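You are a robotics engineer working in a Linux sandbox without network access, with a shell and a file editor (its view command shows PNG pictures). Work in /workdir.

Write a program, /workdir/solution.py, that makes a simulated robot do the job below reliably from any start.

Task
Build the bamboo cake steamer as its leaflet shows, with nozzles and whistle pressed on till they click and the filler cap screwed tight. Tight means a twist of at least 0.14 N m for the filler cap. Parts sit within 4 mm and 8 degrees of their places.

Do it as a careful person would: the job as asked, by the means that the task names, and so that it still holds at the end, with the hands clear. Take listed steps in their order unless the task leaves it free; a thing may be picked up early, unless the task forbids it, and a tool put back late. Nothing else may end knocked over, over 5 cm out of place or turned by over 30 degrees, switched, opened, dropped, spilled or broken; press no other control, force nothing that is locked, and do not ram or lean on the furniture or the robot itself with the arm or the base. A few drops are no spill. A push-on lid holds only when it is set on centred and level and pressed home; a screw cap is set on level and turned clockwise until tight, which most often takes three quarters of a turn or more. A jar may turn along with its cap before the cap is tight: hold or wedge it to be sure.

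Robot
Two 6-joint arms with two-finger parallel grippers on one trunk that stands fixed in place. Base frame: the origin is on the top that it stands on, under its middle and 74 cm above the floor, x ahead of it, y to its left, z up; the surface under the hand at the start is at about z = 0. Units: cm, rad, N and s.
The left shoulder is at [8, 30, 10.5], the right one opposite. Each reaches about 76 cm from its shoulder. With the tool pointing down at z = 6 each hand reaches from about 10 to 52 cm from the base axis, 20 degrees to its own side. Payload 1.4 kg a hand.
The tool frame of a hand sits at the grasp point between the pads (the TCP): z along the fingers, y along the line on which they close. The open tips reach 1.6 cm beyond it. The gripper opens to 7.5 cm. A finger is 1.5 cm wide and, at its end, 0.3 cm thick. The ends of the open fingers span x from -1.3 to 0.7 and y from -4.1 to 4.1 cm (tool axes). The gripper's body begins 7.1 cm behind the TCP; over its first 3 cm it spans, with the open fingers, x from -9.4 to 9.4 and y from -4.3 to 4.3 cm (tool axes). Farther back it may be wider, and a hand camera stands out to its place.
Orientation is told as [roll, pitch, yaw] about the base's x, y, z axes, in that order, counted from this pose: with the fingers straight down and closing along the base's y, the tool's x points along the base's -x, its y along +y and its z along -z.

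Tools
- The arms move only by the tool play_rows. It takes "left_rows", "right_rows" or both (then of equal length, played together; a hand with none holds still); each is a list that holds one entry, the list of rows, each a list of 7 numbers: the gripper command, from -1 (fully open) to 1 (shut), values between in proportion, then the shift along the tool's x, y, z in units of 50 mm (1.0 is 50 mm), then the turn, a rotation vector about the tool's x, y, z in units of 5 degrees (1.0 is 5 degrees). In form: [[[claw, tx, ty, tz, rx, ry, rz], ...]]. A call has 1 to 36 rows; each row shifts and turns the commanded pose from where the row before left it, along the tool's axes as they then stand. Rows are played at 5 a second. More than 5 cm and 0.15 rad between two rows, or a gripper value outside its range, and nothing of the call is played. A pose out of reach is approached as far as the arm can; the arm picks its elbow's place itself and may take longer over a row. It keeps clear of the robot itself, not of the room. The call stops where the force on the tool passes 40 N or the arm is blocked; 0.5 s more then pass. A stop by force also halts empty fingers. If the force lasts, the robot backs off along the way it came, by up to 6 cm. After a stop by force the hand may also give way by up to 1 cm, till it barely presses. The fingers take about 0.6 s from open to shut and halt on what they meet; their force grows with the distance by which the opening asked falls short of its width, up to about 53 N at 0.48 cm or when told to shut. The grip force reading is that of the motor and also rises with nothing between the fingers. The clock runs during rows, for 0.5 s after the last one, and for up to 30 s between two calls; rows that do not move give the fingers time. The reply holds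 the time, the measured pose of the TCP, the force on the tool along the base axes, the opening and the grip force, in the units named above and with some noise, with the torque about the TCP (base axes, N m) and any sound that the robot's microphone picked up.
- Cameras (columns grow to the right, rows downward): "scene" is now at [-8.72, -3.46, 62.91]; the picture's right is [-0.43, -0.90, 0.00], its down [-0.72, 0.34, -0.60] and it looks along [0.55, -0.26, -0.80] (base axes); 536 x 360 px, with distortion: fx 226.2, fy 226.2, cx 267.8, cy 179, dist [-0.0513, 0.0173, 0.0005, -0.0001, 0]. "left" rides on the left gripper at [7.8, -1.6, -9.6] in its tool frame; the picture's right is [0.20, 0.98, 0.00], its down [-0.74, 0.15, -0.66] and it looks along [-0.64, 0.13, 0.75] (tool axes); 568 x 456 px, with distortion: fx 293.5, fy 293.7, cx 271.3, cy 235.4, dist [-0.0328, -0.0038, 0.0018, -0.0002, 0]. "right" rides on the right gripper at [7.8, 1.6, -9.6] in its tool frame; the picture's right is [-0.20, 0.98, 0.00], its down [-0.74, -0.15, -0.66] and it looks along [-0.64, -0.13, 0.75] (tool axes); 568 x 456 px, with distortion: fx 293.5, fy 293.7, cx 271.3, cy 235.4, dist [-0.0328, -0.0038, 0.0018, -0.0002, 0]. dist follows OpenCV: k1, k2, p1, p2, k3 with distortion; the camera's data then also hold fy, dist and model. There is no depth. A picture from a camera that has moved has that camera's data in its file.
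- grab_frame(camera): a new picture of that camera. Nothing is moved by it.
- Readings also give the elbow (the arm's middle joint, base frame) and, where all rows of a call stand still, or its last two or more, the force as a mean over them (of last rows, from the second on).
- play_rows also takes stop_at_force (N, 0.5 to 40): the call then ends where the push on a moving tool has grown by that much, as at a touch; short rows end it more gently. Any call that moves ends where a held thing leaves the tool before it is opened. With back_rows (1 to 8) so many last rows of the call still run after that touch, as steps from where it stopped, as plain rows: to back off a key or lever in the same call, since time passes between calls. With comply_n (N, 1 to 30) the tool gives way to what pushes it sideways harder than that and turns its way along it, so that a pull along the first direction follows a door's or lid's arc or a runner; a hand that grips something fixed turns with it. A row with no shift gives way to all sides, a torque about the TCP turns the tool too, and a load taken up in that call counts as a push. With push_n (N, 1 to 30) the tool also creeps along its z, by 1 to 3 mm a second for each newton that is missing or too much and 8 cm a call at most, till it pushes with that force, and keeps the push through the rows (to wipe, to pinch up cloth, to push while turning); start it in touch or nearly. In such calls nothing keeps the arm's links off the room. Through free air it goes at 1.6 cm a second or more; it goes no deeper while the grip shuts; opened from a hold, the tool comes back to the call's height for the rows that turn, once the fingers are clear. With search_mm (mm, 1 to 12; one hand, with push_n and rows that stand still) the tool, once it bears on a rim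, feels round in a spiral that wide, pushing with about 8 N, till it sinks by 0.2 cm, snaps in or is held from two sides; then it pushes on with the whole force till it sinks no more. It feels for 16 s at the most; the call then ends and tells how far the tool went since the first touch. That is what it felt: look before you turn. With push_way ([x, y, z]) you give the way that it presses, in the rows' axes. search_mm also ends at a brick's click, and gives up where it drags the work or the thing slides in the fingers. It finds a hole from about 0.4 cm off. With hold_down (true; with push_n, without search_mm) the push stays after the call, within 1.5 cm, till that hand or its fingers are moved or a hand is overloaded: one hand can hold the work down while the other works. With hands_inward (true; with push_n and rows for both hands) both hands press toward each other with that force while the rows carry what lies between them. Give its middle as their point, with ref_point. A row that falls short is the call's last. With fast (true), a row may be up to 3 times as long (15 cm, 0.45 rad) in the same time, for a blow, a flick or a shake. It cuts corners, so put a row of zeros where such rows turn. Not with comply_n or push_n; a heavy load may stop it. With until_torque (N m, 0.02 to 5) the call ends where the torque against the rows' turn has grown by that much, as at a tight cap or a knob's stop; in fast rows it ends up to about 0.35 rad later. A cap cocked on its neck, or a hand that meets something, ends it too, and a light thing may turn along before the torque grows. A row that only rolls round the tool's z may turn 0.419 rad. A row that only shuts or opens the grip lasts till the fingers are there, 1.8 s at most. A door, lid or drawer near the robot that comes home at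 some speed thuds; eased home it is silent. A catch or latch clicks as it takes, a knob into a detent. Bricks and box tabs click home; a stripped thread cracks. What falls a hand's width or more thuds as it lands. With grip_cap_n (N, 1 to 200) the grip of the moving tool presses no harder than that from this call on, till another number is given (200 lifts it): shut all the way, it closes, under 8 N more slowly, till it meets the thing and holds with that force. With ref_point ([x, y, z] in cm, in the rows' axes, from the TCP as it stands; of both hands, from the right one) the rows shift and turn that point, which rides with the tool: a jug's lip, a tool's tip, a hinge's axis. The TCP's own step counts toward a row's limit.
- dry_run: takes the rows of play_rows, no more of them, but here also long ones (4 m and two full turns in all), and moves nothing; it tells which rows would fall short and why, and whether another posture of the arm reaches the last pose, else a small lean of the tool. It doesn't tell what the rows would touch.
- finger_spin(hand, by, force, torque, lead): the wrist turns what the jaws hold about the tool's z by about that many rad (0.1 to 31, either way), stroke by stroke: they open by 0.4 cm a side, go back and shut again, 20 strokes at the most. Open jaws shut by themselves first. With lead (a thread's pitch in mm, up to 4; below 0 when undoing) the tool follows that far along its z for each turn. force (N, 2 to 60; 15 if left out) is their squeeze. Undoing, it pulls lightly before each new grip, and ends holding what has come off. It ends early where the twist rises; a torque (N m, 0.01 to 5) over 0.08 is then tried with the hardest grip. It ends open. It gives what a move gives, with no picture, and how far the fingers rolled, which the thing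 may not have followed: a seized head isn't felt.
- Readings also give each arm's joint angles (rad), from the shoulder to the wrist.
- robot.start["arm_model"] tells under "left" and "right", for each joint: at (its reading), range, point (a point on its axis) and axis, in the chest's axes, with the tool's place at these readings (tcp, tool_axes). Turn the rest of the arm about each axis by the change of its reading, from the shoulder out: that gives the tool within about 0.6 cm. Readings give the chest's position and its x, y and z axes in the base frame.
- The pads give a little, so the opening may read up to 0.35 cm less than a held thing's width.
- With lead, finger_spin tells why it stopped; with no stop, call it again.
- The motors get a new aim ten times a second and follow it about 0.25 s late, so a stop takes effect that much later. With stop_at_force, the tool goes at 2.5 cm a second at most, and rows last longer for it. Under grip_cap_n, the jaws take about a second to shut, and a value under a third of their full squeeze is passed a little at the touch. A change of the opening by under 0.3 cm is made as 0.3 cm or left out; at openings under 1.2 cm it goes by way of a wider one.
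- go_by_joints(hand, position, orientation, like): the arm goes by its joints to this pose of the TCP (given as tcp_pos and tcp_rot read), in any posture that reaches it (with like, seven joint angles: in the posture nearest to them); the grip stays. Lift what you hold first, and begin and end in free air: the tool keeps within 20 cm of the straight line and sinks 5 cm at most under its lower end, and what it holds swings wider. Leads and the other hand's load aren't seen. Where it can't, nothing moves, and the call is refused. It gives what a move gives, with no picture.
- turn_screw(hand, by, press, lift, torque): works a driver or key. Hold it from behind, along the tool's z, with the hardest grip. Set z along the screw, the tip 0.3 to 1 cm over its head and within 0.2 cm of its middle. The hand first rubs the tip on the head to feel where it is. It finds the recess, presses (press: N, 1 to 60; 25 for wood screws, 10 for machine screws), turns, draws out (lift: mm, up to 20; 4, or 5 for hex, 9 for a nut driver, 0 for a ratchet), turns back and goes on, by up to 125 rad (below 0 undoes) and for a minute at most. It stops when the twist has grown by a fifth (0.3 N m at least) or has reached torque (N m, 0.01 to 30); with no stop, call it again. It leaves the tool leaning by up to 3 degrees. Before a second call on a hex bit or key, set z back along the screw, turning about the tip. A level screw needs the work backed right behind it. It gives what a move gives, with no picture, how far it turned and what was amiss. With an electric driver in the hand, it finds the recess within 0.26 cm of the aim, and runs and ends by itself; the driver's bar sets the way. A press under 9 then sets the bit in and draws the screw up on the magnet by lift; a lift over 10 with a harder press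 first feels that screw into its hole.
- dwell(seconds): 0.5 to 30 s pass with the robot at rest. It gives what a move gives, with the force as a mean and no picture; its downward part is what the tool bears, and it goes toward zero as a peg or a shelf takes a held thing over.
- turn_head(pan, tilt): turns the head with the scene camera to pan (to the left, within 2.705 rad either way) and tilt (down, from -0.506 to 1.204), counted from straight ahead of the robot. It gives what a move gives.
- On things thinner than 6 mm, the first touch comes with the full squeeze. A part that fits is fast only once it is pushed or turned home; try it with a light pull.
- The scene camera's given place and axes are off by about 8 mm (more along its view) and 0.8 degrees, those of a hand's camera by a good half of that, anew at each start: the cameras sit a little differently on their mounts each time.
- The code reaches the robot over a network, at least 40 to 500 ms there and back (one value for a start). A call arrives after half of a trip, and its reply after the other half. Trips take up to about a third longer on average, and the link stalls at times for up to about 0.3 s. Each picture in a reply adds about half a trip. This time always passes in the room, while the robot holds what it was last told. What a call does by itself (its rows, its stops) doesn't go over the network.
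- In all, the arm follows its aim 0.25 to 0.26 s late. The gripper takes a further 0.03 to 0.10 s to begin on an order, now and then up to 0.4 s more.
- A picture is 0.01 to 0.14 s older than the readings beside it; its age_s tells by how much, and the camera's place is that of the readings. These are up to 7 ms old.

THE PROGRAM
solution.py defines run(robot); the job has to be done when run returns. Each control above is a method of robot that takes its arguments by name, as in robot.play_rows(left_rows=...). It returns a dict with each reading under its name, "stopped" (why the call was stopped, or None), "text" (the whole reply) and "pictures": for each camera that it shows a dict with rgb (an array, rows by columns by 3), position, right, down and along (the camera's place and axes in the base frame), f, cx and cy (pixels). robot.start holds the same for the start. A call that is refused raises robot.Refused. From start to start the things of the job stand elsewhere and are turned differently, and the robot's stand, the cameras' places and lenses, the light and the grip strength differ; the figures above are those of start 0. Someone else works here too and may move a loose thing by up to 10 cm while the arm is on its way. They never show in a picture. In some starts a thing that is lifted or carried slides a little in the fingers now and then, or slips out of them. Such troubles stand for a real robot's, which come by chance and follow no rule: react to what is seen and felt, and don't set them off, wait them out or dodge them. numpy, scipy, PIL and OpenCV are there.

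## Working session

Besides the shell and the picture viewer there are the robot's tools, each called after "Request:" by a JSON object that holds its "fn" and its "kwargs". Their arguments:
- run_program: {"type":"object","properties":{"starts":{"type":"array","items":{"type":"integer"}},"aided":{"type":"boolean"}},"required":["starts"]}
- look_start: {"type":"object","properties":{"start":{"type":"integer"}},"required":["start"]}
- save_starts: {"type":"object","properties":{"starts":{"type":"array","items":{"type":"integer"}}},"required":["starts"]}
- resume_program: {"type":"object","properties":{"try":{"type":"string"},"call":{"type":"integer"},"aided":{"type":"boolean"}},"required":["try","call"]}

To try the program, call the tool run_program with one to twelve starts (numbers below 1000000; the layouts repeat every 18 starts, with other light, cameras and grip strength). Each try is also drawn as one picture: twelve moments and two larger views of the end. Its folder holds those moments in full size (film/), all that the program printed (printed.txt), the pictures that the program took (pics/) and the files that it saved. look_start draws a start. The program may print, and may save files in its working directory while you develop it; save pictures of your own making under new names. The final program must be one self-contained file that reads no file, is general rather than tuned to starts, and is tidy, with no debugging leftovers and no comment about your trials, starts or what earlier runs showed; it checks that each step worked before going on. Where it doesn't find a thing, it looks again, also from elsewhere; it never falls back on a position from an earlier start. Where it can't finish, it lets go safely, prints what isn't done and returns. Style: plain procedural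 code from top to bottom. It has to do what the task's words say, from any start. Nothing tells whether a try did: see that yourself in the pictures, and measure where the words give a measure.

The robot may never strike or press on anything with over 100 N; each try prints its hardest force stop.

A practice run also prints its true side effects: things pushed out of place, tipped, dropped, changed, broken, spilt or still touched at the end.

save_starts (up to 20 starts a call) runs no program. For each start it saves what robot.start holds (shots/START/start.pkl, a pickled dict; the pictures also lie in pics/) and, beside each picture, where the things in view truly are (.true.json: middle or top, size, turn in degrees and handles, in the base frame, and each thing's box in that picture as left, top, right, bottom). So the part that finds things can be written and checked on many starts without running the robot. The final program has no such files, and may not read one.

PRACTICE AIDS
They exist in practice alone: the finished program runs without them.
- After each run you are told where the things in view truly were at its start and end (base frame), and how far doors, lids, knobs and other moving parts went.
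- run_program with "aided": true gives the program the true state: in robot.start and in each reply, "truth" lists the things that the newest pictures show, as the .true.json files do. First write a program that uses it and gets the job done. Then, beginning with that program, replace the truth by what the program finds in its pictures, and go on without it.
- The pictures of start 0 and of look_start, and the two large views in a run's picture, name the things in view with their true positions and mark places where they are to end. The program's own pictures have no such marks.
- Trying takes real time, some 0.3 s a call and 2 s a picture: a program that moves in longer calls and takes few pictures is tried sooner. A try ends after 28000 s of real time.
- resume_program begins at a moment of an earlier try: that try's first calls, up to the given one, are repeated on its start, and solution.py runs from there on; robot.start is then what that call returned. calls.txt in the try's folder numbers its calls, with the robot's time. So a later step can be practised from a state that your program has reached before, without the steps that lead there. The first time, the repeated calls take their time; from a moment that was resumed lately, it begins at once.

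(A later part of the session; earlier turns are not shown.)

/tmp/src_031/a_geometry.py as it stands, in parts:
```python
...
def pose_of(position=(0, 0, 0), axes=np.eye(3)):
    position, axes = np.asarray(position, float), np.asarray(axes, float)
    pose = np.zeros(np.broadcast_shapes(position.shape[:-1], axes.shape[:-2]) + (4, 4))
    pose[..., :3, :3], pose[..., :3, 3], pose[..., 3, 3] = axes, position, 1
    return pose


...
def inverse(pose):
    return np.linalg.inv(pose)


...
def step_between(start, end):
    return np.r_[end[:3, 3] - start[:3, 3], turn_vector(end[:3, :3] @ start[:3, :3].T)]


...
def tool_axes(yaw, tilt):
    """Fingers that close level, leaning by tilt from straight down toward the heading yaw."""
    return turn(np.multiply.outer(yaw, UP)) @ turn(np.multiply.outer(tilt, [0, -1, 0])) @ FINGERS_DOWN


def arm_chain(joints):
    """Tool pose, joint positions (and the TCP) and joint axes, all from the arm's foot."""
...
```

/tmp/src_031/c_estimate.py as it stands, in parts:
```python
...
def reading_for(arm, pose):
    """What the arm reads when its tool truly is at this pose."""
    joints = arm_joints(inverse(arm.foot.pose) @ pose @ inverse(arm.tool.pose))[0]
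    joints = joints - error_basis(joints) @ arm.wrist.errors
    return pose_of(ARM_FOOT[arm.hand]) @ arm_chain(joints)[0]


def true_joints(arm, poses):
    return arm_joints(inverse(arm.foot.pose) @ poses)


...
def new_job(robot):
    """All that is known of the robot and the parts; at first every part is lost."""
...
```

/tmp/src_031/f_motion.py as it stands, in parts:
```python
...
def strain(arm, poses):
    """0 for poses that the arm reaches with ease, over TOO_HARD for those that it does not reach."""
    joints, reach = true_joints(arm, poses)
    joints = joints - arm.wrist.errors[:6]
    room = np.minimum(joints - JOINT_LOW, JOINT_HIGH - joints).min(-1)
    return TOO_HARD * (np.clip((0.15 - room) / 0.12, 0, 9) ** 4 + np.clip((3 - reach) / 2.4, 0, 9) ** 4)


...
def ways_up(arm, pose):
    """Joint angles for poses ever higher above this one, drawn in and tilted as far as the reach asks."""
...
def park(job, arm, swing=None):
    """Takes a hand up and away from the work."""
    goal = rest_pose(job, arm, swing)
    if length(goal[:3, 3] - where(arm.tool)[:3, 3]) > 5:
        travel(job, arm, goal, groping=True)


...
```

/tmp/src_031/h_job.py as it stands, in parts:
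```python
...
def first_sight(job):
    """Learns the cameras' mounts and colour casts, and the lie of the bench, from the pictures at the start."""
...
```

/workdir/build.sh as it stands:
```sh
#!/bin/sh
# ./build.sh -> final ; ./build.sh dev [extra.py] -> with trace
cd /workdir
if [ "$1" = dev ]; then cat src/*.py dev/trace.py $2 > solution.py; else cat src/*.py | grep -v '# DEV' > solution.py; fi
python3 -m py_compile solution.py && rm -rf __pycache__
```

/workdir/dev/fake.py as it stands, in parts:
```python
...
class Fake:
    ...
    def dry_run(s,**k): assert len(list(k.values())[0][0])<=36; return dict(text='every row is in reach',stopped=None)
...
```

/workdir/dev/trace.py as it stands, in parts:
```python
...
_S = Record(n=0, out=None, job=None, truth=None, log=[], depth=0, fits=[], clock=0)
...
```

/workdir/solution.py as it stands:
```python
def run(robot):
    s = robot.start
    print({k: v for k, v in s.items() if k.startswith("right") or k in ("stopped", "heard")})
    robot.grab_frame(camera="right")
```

```bash
cd /workdir && cat > dev/x6.py <<'E'
# maps self-collision refusals near the right arm's base by dry runs
def run(robot):
    import re, os
    _S.out = open('out.txt', 'w')
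    job = new_job(robot); first_sight(job)
    for arm in job.arms.values(): park(job, arm, arm.joints[0] if arm.hand == "left" else min(arm.joints[0], 0))
    hand = 'right' if int(os.getcwd().split('start')[-1]) == 3 else 'left'
    park(job, job.arms['right']); park(job, job.arms['left'], None if hand == 'right' else -40 * DEG)
    arm = job.arms[hand]; R = np.random.default_rng(1); out = []
    while len(out) < 900:
        a, r = R.uniform(-40 if hand == 'right' else 0, 110) * DEG, R.uniform(8, 19)
        axes = tool_axes(R.uniform(-np.pi, np.pi), R.uniform(-40, 60) * DEG)
        pose = pose_of(ARM_FOOT['right'] + (r * np.cos(a), r * np.sin(a), R.uniform(1, 8)), axes)
        if strain(arm, pose) > 60: continue
        q = true_joints(arm, pose)[0]; up = ways_up(arm, pose)[3]
        joints = np.vstack([np.linspace(arm.joints, up, 10)[1:], np.linspace(up, q, 5)[1:]])
        poses = [arm.command] + [reading_for(arm, p) for p in arm.foot.pose @ arm_chain(joints)[0]]
        rows = [[-0.1, *map(float, step_between(np.eye(4), inverse(s) @ e) / ROW_UNITS)] for s, e in zip(poses, poses[1:])]
        try: t = robot.dry_run(**{hand + '_rows': [rows]})['text']
        except robot.Refused: continue
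        out.append((pose, t))
    _pk.dump(out, open('map.pkl', 'wb')); job.robot = None; job.overviews = []; _pk.dump(job, open('ck_0.pkl', 'wb'))
    print(sum('fall short' in t for _, t in out))
E
./build.sh dev dev/x6.py
```

```text
(no output)
```

Request:
{"fn": "run_program", "kwargs": {"starts": [3,6], "aided": true}}

```text
start 3: the program ran to its end; ended at 83 s after 906 calls; force stops 0; side effects: none; picture: runs/034_start3/film.png
truly, at the start (base frame, cm): steamer boiler middle [31.7, 12.3, 4.0], turned 92.0 degrees; steam deck middle [24.5, 44.4, 2.6], turned -94.0 degrees; sieve cup middle [32.3, -9.2, 2.0], turned -90.0 degrees; bamboo tube middle [40.3, 54.1, 3.5], turned -94.0 degrees; tube stopper middle [40.3, -9.2, 2.0], turned -90.0 degrees; sieve cup middle [32.3, -16.4, 2.0], turned -90.0 degrees; bamboo tube middle [39.7, 46.9, 3.5], turned -94.0 degrees; tube stopper middle [40.3, -16.4, 2.0], turned -90.0 degrees; sieve cup middle [32.3, -23.6, 2.0], turned -90.0 degrees; bamboo tube middle [39.2, 39.7, 3.5], turned -94.0 degrees; tube stopper middle [40.3, -23.6, 2.0], turned -90.0 degrees; sieve cup middle [32.3, -30.8, 2.0], turned -90.0 degrees; bamboo tube middle [45.1, 10.2, 3.1], turned -165.0 degrees; tube stopper middle [40.3, -30.8, 2.0], turned -90.0 degrees; push rod middle [48.1, -28.0, 4.5], turned -90.0 degrees; steam nozzle middle [18.9, -6.1, 1.6], turned 72.0 degrees
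truly, at the end (base frame, cm): steamer boiler middle [31.7, 12.3, 4.0], turned 92.0 degrees; steam deck middle [24.5, 44.4, 2.6], turned -94.0 degrees; sieve cup middle [32.3, -9.2, 2.0], turned -90.0 degrees; bamboo tube middle [40.3, 54.1, 3.5], turned -94.0 degrees; tube stopper middle [40.3, -9.2, 2.0], turned -90.0 degrees; sieve cup middle [32.3, -16.4, 2.0], turned -90.0 degrees; bamboo tube middle [39.7, 46.9, 3.5], turned -94.0 degrees; tube stopper middle [40.3, -16.4, 2.0], turned -90.0 degrees; sieve cup middle [32.3, -23.6, 2.0], turned -90.0 degrees; bamboo tube middle [39.2, 39.7, 3.5], turned -94.0 degrees; tube stopper middle [40.3, -23.6, 2.0], turned -90.0 degrees; sieve cup middle [32.3, -30.8, 2.0], turned -90.0 degrees; bamboo tube middle [45.1, 10.2, 3.1], turned -165.0 degrees; tube stopper middle [40.3, -30.8, 2.0], turned -90.0 degrees; push rod middle [48.1, -28.0, 4.5], turned -90.0 degrees; steam nozzle middle [18.9, -6.1, 1.6], turned 72.0 degrees
511

start 6: the program ran to its end; ended at 450 s after 906 calls; force stops 0; side effects: none; picture: runs/034_start6/film.png
truly, at the start (base frame, cm): steamer boiler middle [27.4, 11.1, 4.0], turned 152.0 degrees; steam deck middle [24.3, 46.9, 2.6], turned -92.0 degrees; sieve cup middle [32.4, -12.6, 2.0], turned 136.0 degrees; bamboo tube middle [39.7, 57.1, 3.5], turned -92.0 degrees; tube stopper middle [40.3, -9.2, 2.0], turned -90.0 degrees; sieve cup middle [10.1, -13.9, 1.6], turned -10.0 degrees; bamboo tube middle [39.5, 49.9, 3.5], turned -92.0 degrees; tube stopper middle [40.3, -16.4, 2.0], turned -90.0 degrees; sieve cup middle [17.4, -12.9, 1.6], turned -168.0 degrees; bamboo tube middle [39.2, 42.7, 3.5], turned -92.0 degrees; tube stopper middle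 [40.3, -23.6, 2.0], turned -90.0 degrees; sieve cup middle [32.3, -30.8, 2.0], turned -90.0 degrees; bamboo tube middle [48.0, 24.5, 3.1], turned -38.0 degrees; tube stopper middle [40.3, -30.8, 2.0], turned -90.0 degrees; push rod middle [48.1, -28.0, 4.5], turned -90.0 degrees; steam nozzle middle [30.7, -22.2, 2.0], turned 92.0 degrees
truly, at the end (base frame, cm): steamer boiler middle [27.4, 11.1, 4.0], turned 152.0 degrees; steam deck middle [24.3, 46.9, 2.6], turned -92.0 degrees; sieve cup middle [32.4, -12.6, 2.0], turned 136.0 degrees; bamboo tube middle [39.7, 57.1, 3.5], turned -92.0 degrees; tube stopper middle [40.3, -9.2, 2.0], turned -90.0 degrees; sieve cup middle [10.1, -13.9, 1.6], turned -10.0 degrees; bamboo tube middle [39.5, 49.9, 3.5], turned -92.0 degrees; tube stopper middle [40.3, -16.4, 2.0], turned -90.0 degrees; sieve cup middle [17.4, -12.9, 1.6], turned -168.0 degrees; bamboo tube middle [39.2, 42.7, 3.5], turned -92.0 degrees; tube stopper middle [40.3, -23.6, 2.0], turned -90.0 degrees; sieve cup middle [32.3, -30.8, 2.0], turned -90.0 degrees; bamboo tube middle [48.0, 24.5, 3.1], turned -38.0 degrees; tube stopper middle [40.3, -30.8, 2.0], turned -90.0 degrees; push rod middle [48.1, -28.0, 4.5], turned -90.0 degrees; steam nozzle middle [30.7, -22.2, 2.0], turned 92.0 degrees
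477
```

```bash
cd /workdir && ./build.sh && md5sum solution.py /tmp/final_031.py && wc -l solution.py src/*.py
```

```text
045e392d470d9124e12a7f6d16b30fd2  solution.py
045e392d470d9124e12a7f6d16b30fd2  /tmp/final_031.py
  2079 solution.py
   149 src/a_geometry.py
   188 src/b_shapes.py
   172 src/c_estimate.py
   272 src/d_vision.py
   333 src/e_search.py
   305 src/f_motion.py
   381 src/g_handling.py
   286 src/h_job.py
  4165 total
```

```bash
cd /workdir && cat src/f_motion.py
```

```text
# ---------------------------------------------------------------- moving the arms

FULL_OPENING = 7.5
TOO_HARD = 60
WRIST_MOTOR = 6.3
FINGER_BALLS = 16
SHELF_HEIGHT = 48
ROW_UNITS = np.repeat([5, 5 * DEG], 3)

# How far each joint has come at the middle of a way: all alike, with the arm's swing last, or with it first.
HALFWAY = np.array([[0.5] * 6, [0.15] + [1.0] * 5, [0.85] + [0.0] * 5])


class Setback(Exception):
    """A step did not work out and has to be tried anew."""


def works(action, job, *arguments):
    """Tries an action. After a setback, the arm at work will shun the pose that it was making for."""
    try:
        action(job, *arguments)
    except Setback as setback:
        print("Setback:", setback)
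        if job.busy:
            job.busy.setbacks.append(job.busy.goal)
        return False
    return True


def other_arm(job, arm):
    return job.arms["left" if arm.hand == "right" else "right"]


def note(job, reply):
    """Takes in the readings of a reply."""
    for arm in job.arms.values():
        take_reading(job, arm, tool_reading(reply, arm.hand))
        arm.opening = reply[arm.hand + "_opening"]
        arm.force = np.array(reply.get(arm.hand + "_mean force", reply[arm.hand + "_force"]))
    job.clock = reply["clock"]
    job.clicked |= "snap" in str(reply.get("heard"))
    return reply


def play(job, arm, commands, **options):
    """Takes an arm through commanded poses, one a row, and gives the last reply."""
    rows = []
    for pose in commands:
        step = step_between(np.eye(4), inverse(arm.command) @ pose)
        count = int(max(length(step[:3]) / 4.9, length(step[3:]) / 0.148)) + 1
        rows += [[float(arm.claw), *map(float, step / count / ROW_UNITS)]] * count
        arm.command = pose
    for first in range(0, len(rows), 36):
        try:
            reply = note(job, job.robot.play_rows(**{arm.hand + "_rows": [rows[first:first + 36]]}, **options))
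        except job.robot.Refused:
            arm.command = arm.reading
            raise Setback("the robot refused a move") from None
        if cut_short(reply) or "push_n" in options:
            arm.command = arm.reading
            break
    return reply


def in_reach(job, arm, commands):
    """Asks the robot whether an arm can go through commanded poses and keep clear of the robot's own body."""
    poses = [arm.command, *commands]
    steps = [step_between(np.eye(4), inverse(start) @ end) for start, end in zip(poses, poses[1:])]
    rows = [[float(arm.claw), *map(float, step / ROW_UNITS)] for step in steps]
    try:
        return "fall short" not in job.robot.dry_run(**{arm.hand + "_rows": [rows]})["text"]
    except job.robot.Refused:
        return False


def cut_short(reply):
    return reply["stopped"] or "out of reach" in reply["text"]


def set_opening(job, arm, opening, **options):
    arm.claw = 1 - 2 * min(opening, FULL_OPENING) / FULL_OPENING
    return play(job, arm, [arm.command] * 3, **options)


def glide(job, arm, poses, **options):
    """Takes the tool through true poses, one a row, allowing for how far it now trails its command."""
    steps = [step_between(arm.reading, reading_for(arm, pose)) for pose in poses]
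    return play(job, arm, [nudged(arm.command, step) for step in steps], **options)


def shift(job, arm, goal, pace=1.2, rest=1, **options):
    """Moves the tool straight to a true pose."""
    start = where(arm.tool)
    step = step_between(start, goal)
    count = int(max(length(step[:3]) / pace, length(step[3:]) / 0.08)) + 1
    return glide(job, arm, [nudged(start, step * min(i / count, 1)) for i in range(1, count + rest + 1)], **options)


def strain(arm, poses):
    """0 for poses that the arm reaches with ease, over TOO_HARD for those that it does not reach."""
    joints, reach = true_joints(arm, poses)
    joints = joints - arm.wrist.errors[:6]
    room = np.minimum(joints - JOINT_LOW, JOINT_HIGH - joints).min(-1)
    return TOO_HARD * (np.clip((0.15 - room) / 0.12, 0, 9) ** 4 + np.clip((3 - reach) / 2.4, 0, 9) ** 4)


def hand_balls(arm, opening):
    """Balls (x, y, z, radius) that cover the fingers, the gripper and its camera."""
    finger = np.array([(0.2, 0.1, 1.1, 0.45), (-0.6, 0.1, 0.6, 0.45), (0.2, 0.2, -0.6, 0.55), (-2, 0.1, -1, 0.55),
                       (0, 0.7, -2.8, 0.8), (-3.8, 0.2, -3, 0.7), (-0.3, 1.3, -5.2, 1.3), (-5.5, 0.6, -5.5, 1.2)])
    body = [(x, y, -8, 1.8) for x in (-0.3, -4, -7.8) for y in (-3, 0, 3)]
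    body += [(-4.4, 0, -12, 4), (-4.4, 0, -16.6, 4.5), (4, arm.mount[1, 3] / 2, -13, 1.5)]
    camera = np.r_[arm.mount[:3, 3] - arm.mount[:3, 2], 2.2]
    return np.vstack([(finger + (0, opening / 2, 0, 0)) * (1, side, 1, 1) for side in (-1, 1)] + [body, camera])


def load_balls(part):
    """Balls (x, y, z, radius) that cover a held part, in the tool's frame."""
    form = SHAPES[part.kind]
    if part.kind in LARGE:
        rim = form.edges[::5, :3]
        points, radius = np.vstack([rim, rim * (1, 1, 0), rim[::2] * (0.5, 0.5, 0)]), 0.2
    else:
        points, radius = np.outer(np.linspace(0.6 * form.radius, form.height - 1, 3), UP), form.radius
    return np.c_[apply(part.pose, points), np.full(len(points), radius)]


def gap_to_rod(points, start, end):
    along = np.clip(np.sum((points - start) * (end - start), -1) / np.sum((end - start) ** 2, -1), 0, 1)
    return length(points - start - along[..., None] * (end - start))


def crowding(job, arm, poses, balls, margin, but, other_tool, leeway=0.0):
    """For each tool pose, how much nearer than the margin the arm comes to the things, the walls, the shelf over
    the bench, the other arm and itself. The leeway is granted toward what is only roughly known."""
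    _, links, directions = arm_chain(true_joints(arm, poses)[0])
    links[..., 4, :] += WRIST_MOTOR * directions[..., 4, :]
    links = apply(arm.foot.pose, links)
    forearm = np.linspace(links[..., 2, :], links[..., 3, :], 4, axis=-2)
    points = np.concatenate([apply(poses, balls[:, :3]), forearm, links[..., 4:5, :]], -2)
    radii = np.r_[balls[:, 3], 5, 4, 4, 4.5, 3.8]
    x, y, z = np.moveaxis(points, -1, 0)
    exact = [z] + [gap_to(form, pose, points) for form, pose in standing_things(job, but)]
    rough = [y - job.floor.right - 1.5, job.floor.back + 0.3 * z - x]
    rough += 3 * [np.maximum(job.floor.back - 6 - x, SHELF_HEIGHT - z)]
    rough.append(np.min([gap_to_rod(points, start, end) - radius - 1.7
                         for start, end, radius in arm_rods(other_arm(job, arm), other_tool)], 0))
    gaps = [np.min(gap - radii, -1) for gap in exact] + [np.min(gap - radii, -1) + leeway for gap in rough]
    own = gap_to_rod(points[..., :len(balls), :], links[..., 1:2, :], links[..., 2:3, :]) - 5.5
    gaps.append(np.min(own - balls[:, 3], -1) + leeway)
    return np.sum(np.clip(margin - np.array(gaps), 0, None) ** 2, 0)


def ways_up(arm, pose):
    """Joint angles for poses ever higher above this one, drawn in and tilted as far as the reach asks."""
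    out = unit((pose[:3, 3] - arm.foot.pose[:3, 3]) * (1, 1, 0))
    ease = np.arange(12.0)
    low, high = JOINT_LOW + arm.wrist.errors[:6] + 0.12, JOINT_HIGH + arm.wrist.errors[:6] - 0.12
    ways = [true_joints(arm, pose)[0]]
    for height, inward in ((3, 0), (6, 0), (10, 0), (14, 0), (19, 0), (0, 10), (15, 10)):
        poses = pose_of(pose[:3, 3] + height * UP - np.outer(inward + 0.7 * ease, out),
                        turn(np.outer(4 * DEG * ease, np.cross(out, UP))) @ pose[:3, :3])
        ways.append(np.clip(true_joints(arm, poses[np.argmin(strain(arm, poses) + 0.3 * ease)])[0], low, high))
    return ways


def routes(job, arm, goal):
    """The few best ways to a goal: joint angles, closely spaced, and whether the way keeps clear of everything."""
    start, other_tool = where(arm.tool), where(other_arm(job, arm).tool)
    hand = hand_balls(arm, arm.opening if arm.held else FULL_OPENING * (1 - arm.claw) / 2)
    balls = np.vstack([hand, load_balls(arm.held)]) if arm.held else hand
    ups, downs = np.array(ways_up(arm, start)), np.array(ways_up(arm, goal))

    def cost(first, last, count):
        joints = np.linspace(first, last, count, axis=-2)
        poses = arm.foot.pose @ arm_chain(joints)[0]
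        steps = np.diff(poses[..., :3, 3], axis=-2)
        way = length(steps).sum(-1) + 6 * length(last - first)
        near = crowding(job, arm, poses, balls, 3, [arm.held], other_tool).mean(-1)
        low = np.sum(np.clip(11 - poses[..., 1:, 2, 3], 0, None) * length(steps[..., :2]), -1)
        return way * (1 + 2 * near) + 0.25 * low

    middles = ups[:, None] + (downs - ups[:, None]) * HALFWAY[:, None, None]
    costs = cost(ups[:, None], middles, 12) + cost(middles, downs, 12)
    costs += cost(ups[0], ups, 7)[:, None] + cost(downs, downs[0], 7)
    for index in costs.argsort(axis=None)[[0, 1, 3, 7, 15]]:
        manner, up, down = np.unravel_index(index, costs.shape)
        corners = [ups[0], ups[up], middles[manner, up, down], downs[down], downs[0]]
        joints = np.vstack([np.linspace(first, last, 45) for first, last in zip(corners, corners[1:])])
        overlap = crowding(job, arm, arm.foot.pose @ arm_chain(joints)[0], balls, 0, [arm.held], other_tool, 1.2)
        job.overlap = overlap.max(), overlap[0], overlap[-1]  # DEV
        yield joints, np.sqrt(overlap.max()) < 0.1 + np.sqrt(overlap[0])


def commands_along(arm, joints, pace):
    """Commanded poses along a route that start gently, go on at this pace and come to rest."""
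    poses = arm.foot.pose @ arm_chain(joints)[0]
    turns = length(turn_vector(poses[1:, :3, :3] @ np.swapaxes(poses[:-1, :3, :3], 1, 2)))
    effort = np.r_[0, np.cumsum(np.maximum(length(np.diff(poses[:, :3, 3], axis=0)), 30 * turns) / pace)]
    count = int(effort[-1]) + 3
    speeds = np.minimum(np.minimum(np.arange(count) + 1, count - np.arange(count)), 3)
    marks = np.cumsum([*speeds, 0, 0]) / speeds.sum() * effort[-1]
    joints = np.transpose([np.interp(marks, effort, angles) for angles in joints.T])
    return [reading_for(arm, pose) for pose in arm.foot.pose @ arm_chain(joints)[0]]


def clear_way(job, arm, goal, pace, onward):
    """Commanded poses along the best route that touches nothing and from whose end the onward poses are in reach."""
    for joints, clear in routes(job, arm, goal):
        commands = commands_along(arm, joints, pace)
        samples = commands[::-(len(commands) // 32 + 1)][::-1]
        if clear and in_reach(job, arm, samples + [reading_for(arm, pose) for pose in onward]):
            return commands
    return None


def travel(job, arm, goal, opening=FULL_OPENING, pace=3.5, onward=(), groping=False):
    """Moves the tool through free air to a true pose. Where no way is surely clear, it may grope along the best."""
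    arm.goal = goal
    if length(arm.force) < 3 and length(step_between(arm.command, arm.reading) * (1, 1, 1, 20, 20, 20)) > 0.5:
        arm.command = arm.reading
    if not arm.held:
        arm.claw = 1 - 2 * opening / FULL_OPENING
    commands = clear_way(job, arm, goal, pace, onward)
    if commands:
        reply = play(job, arm, commands)
    elif groping:
        reply = play(job, arm, commands_along(arm, next(routes(job, arm, goal))[0], pace), stop_at_force=10)
    else:
        raise Setback("there is no clear way for the arm")
    if cut_short(reply):
        raise Setback("a move was cut short")
    if length(arm.command[:3, 3] - arm.reading[:3, 3]) > 1.2:
        raise Setback("the arm fell short of its goal")


def rest_pose(job, arm, swing=None):
    """Where a hand waits: high up and, as far as the wall allows, swung out of the head's view."""
    if swing is None:
        swing = 115 * DEG if arm.hand == "left" else -85 * DEG if job.floor.right < -76 else 0.0
    reach = 42 if swing > 90 * DEG else 34
    place = arm.foot.pose[:3, 3] + (reach * np.cos(swing), reach * np.sin(swing), 27)
    return pose_of(place, tool_axes(swing, 35 * DEG))


def park(job, arm, swing=None):
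    """Takes a hand up and away from the work."""
    goal = rest_pose(job, arm, swing)
    if length(goal[:3, 3] - where(arm.tool)[:3, 3]) > 5:
        travel(job, arm, goal, groping=True)


def call_on(job, arm):
    """Gives the bench to one arm."""
    job.busy = arm
    park(job, other_arm(job, arm))


YAWS = np.arange(-180, 180, 10) * DEG


def heading_to(arm, point):
    way = point - arm.foot.pose[:3, 3]
    return np.arctan2(way[..., 1], way[..., 0])


def awkwardness(job, arm, poses, opening, but=(), margin=1.3, aside=0.0):
    """How badly tool poses suit the arm and the things about them. Best are those that are turned by aside from
    the arm and unlike any at which it met with a setback."""
    twist = wrapped(yaw_of(poses) - heading_to(arm, poses[..., :3, 3]) - aside)
    near = crowding(job, arm, poses, hand_balls(arm, opening), margin, but, rest_pose(job, other_arm(job, arm)))
    costs = strain(arm, poses) + twist**2 + 12 * near
    for pose in arm.setbacks:
        apart = (poses - pose)[..., :3, :] ** 2
        costs = costs + np.exp(-apart[..., 3].sum(-1) / 50) * (4 + 10 * np.exp(-apart[..., :3].sum((-1, -2)) / 0.6))
    return costs


def viewpoint(job, arm, point, aside=0.0):
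    """How badly the best view of a point suits an arm, and the tool pose for it."""
    leans, rolls, nods, spans = [grid.ravel() for grid in np.meshgrid(
        np.arange(-5, 46, 10) * DEG, np.arange(-100, 101, 20) * DEG, np.array([15, 27, 40]) * DEG, [22, 27, 34])]
    axes = tool_axes(heading_to(arm, point) + 0 * leans, leans) @ turn(np.outer(-rolls, UP))
    sights = arm.mount[:3, 3] + spans[:, None] * np.c_[-np.sin(nods), 0 * nods, np.cos(nods)]
    poses = pose_of(point - np.einsum("nij,nj->ni", axes, sights), axes)
    eyes = (poses @ arm.mount)[:, :3, 3]
    hidden = np.any([hidden_by(*thing, eyes, point) for thing in standing_things(job)], 0)
    costs = awkwardness(job, arm, poses, FULL_OPENING, (), 3.5, aside) + 15 * hidden + 0.3 * (spans - 22)
    costs += 3 * abs(nods - 27 * DEG) + 3 * abs(leans - 15 * DEG) + 2 * np.clip(11 - poses[:, 2, 3], 0, None) ** 2
    return costs.min(), poses[costs.argmin()]


def look_at(job, arms, point, aside=0.0, wanted=None):
    """Looks at a point with the hand that gets the best view of it. None if it is beyond all these arms."""
    for _ in range(3):
        views = [(*viewpoint(job, arm, point, aside), arm) for arm in arms]
        cost, pose, arm = min(views, key=lambda view: view[0] + 3 * (view[2] is not job.busy))
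        if cost > 40:
            break
        call_on(job, arm)
        if works(travel, job, arm, pose):
            return look(job, arm.hand, wanted)
    return None
```

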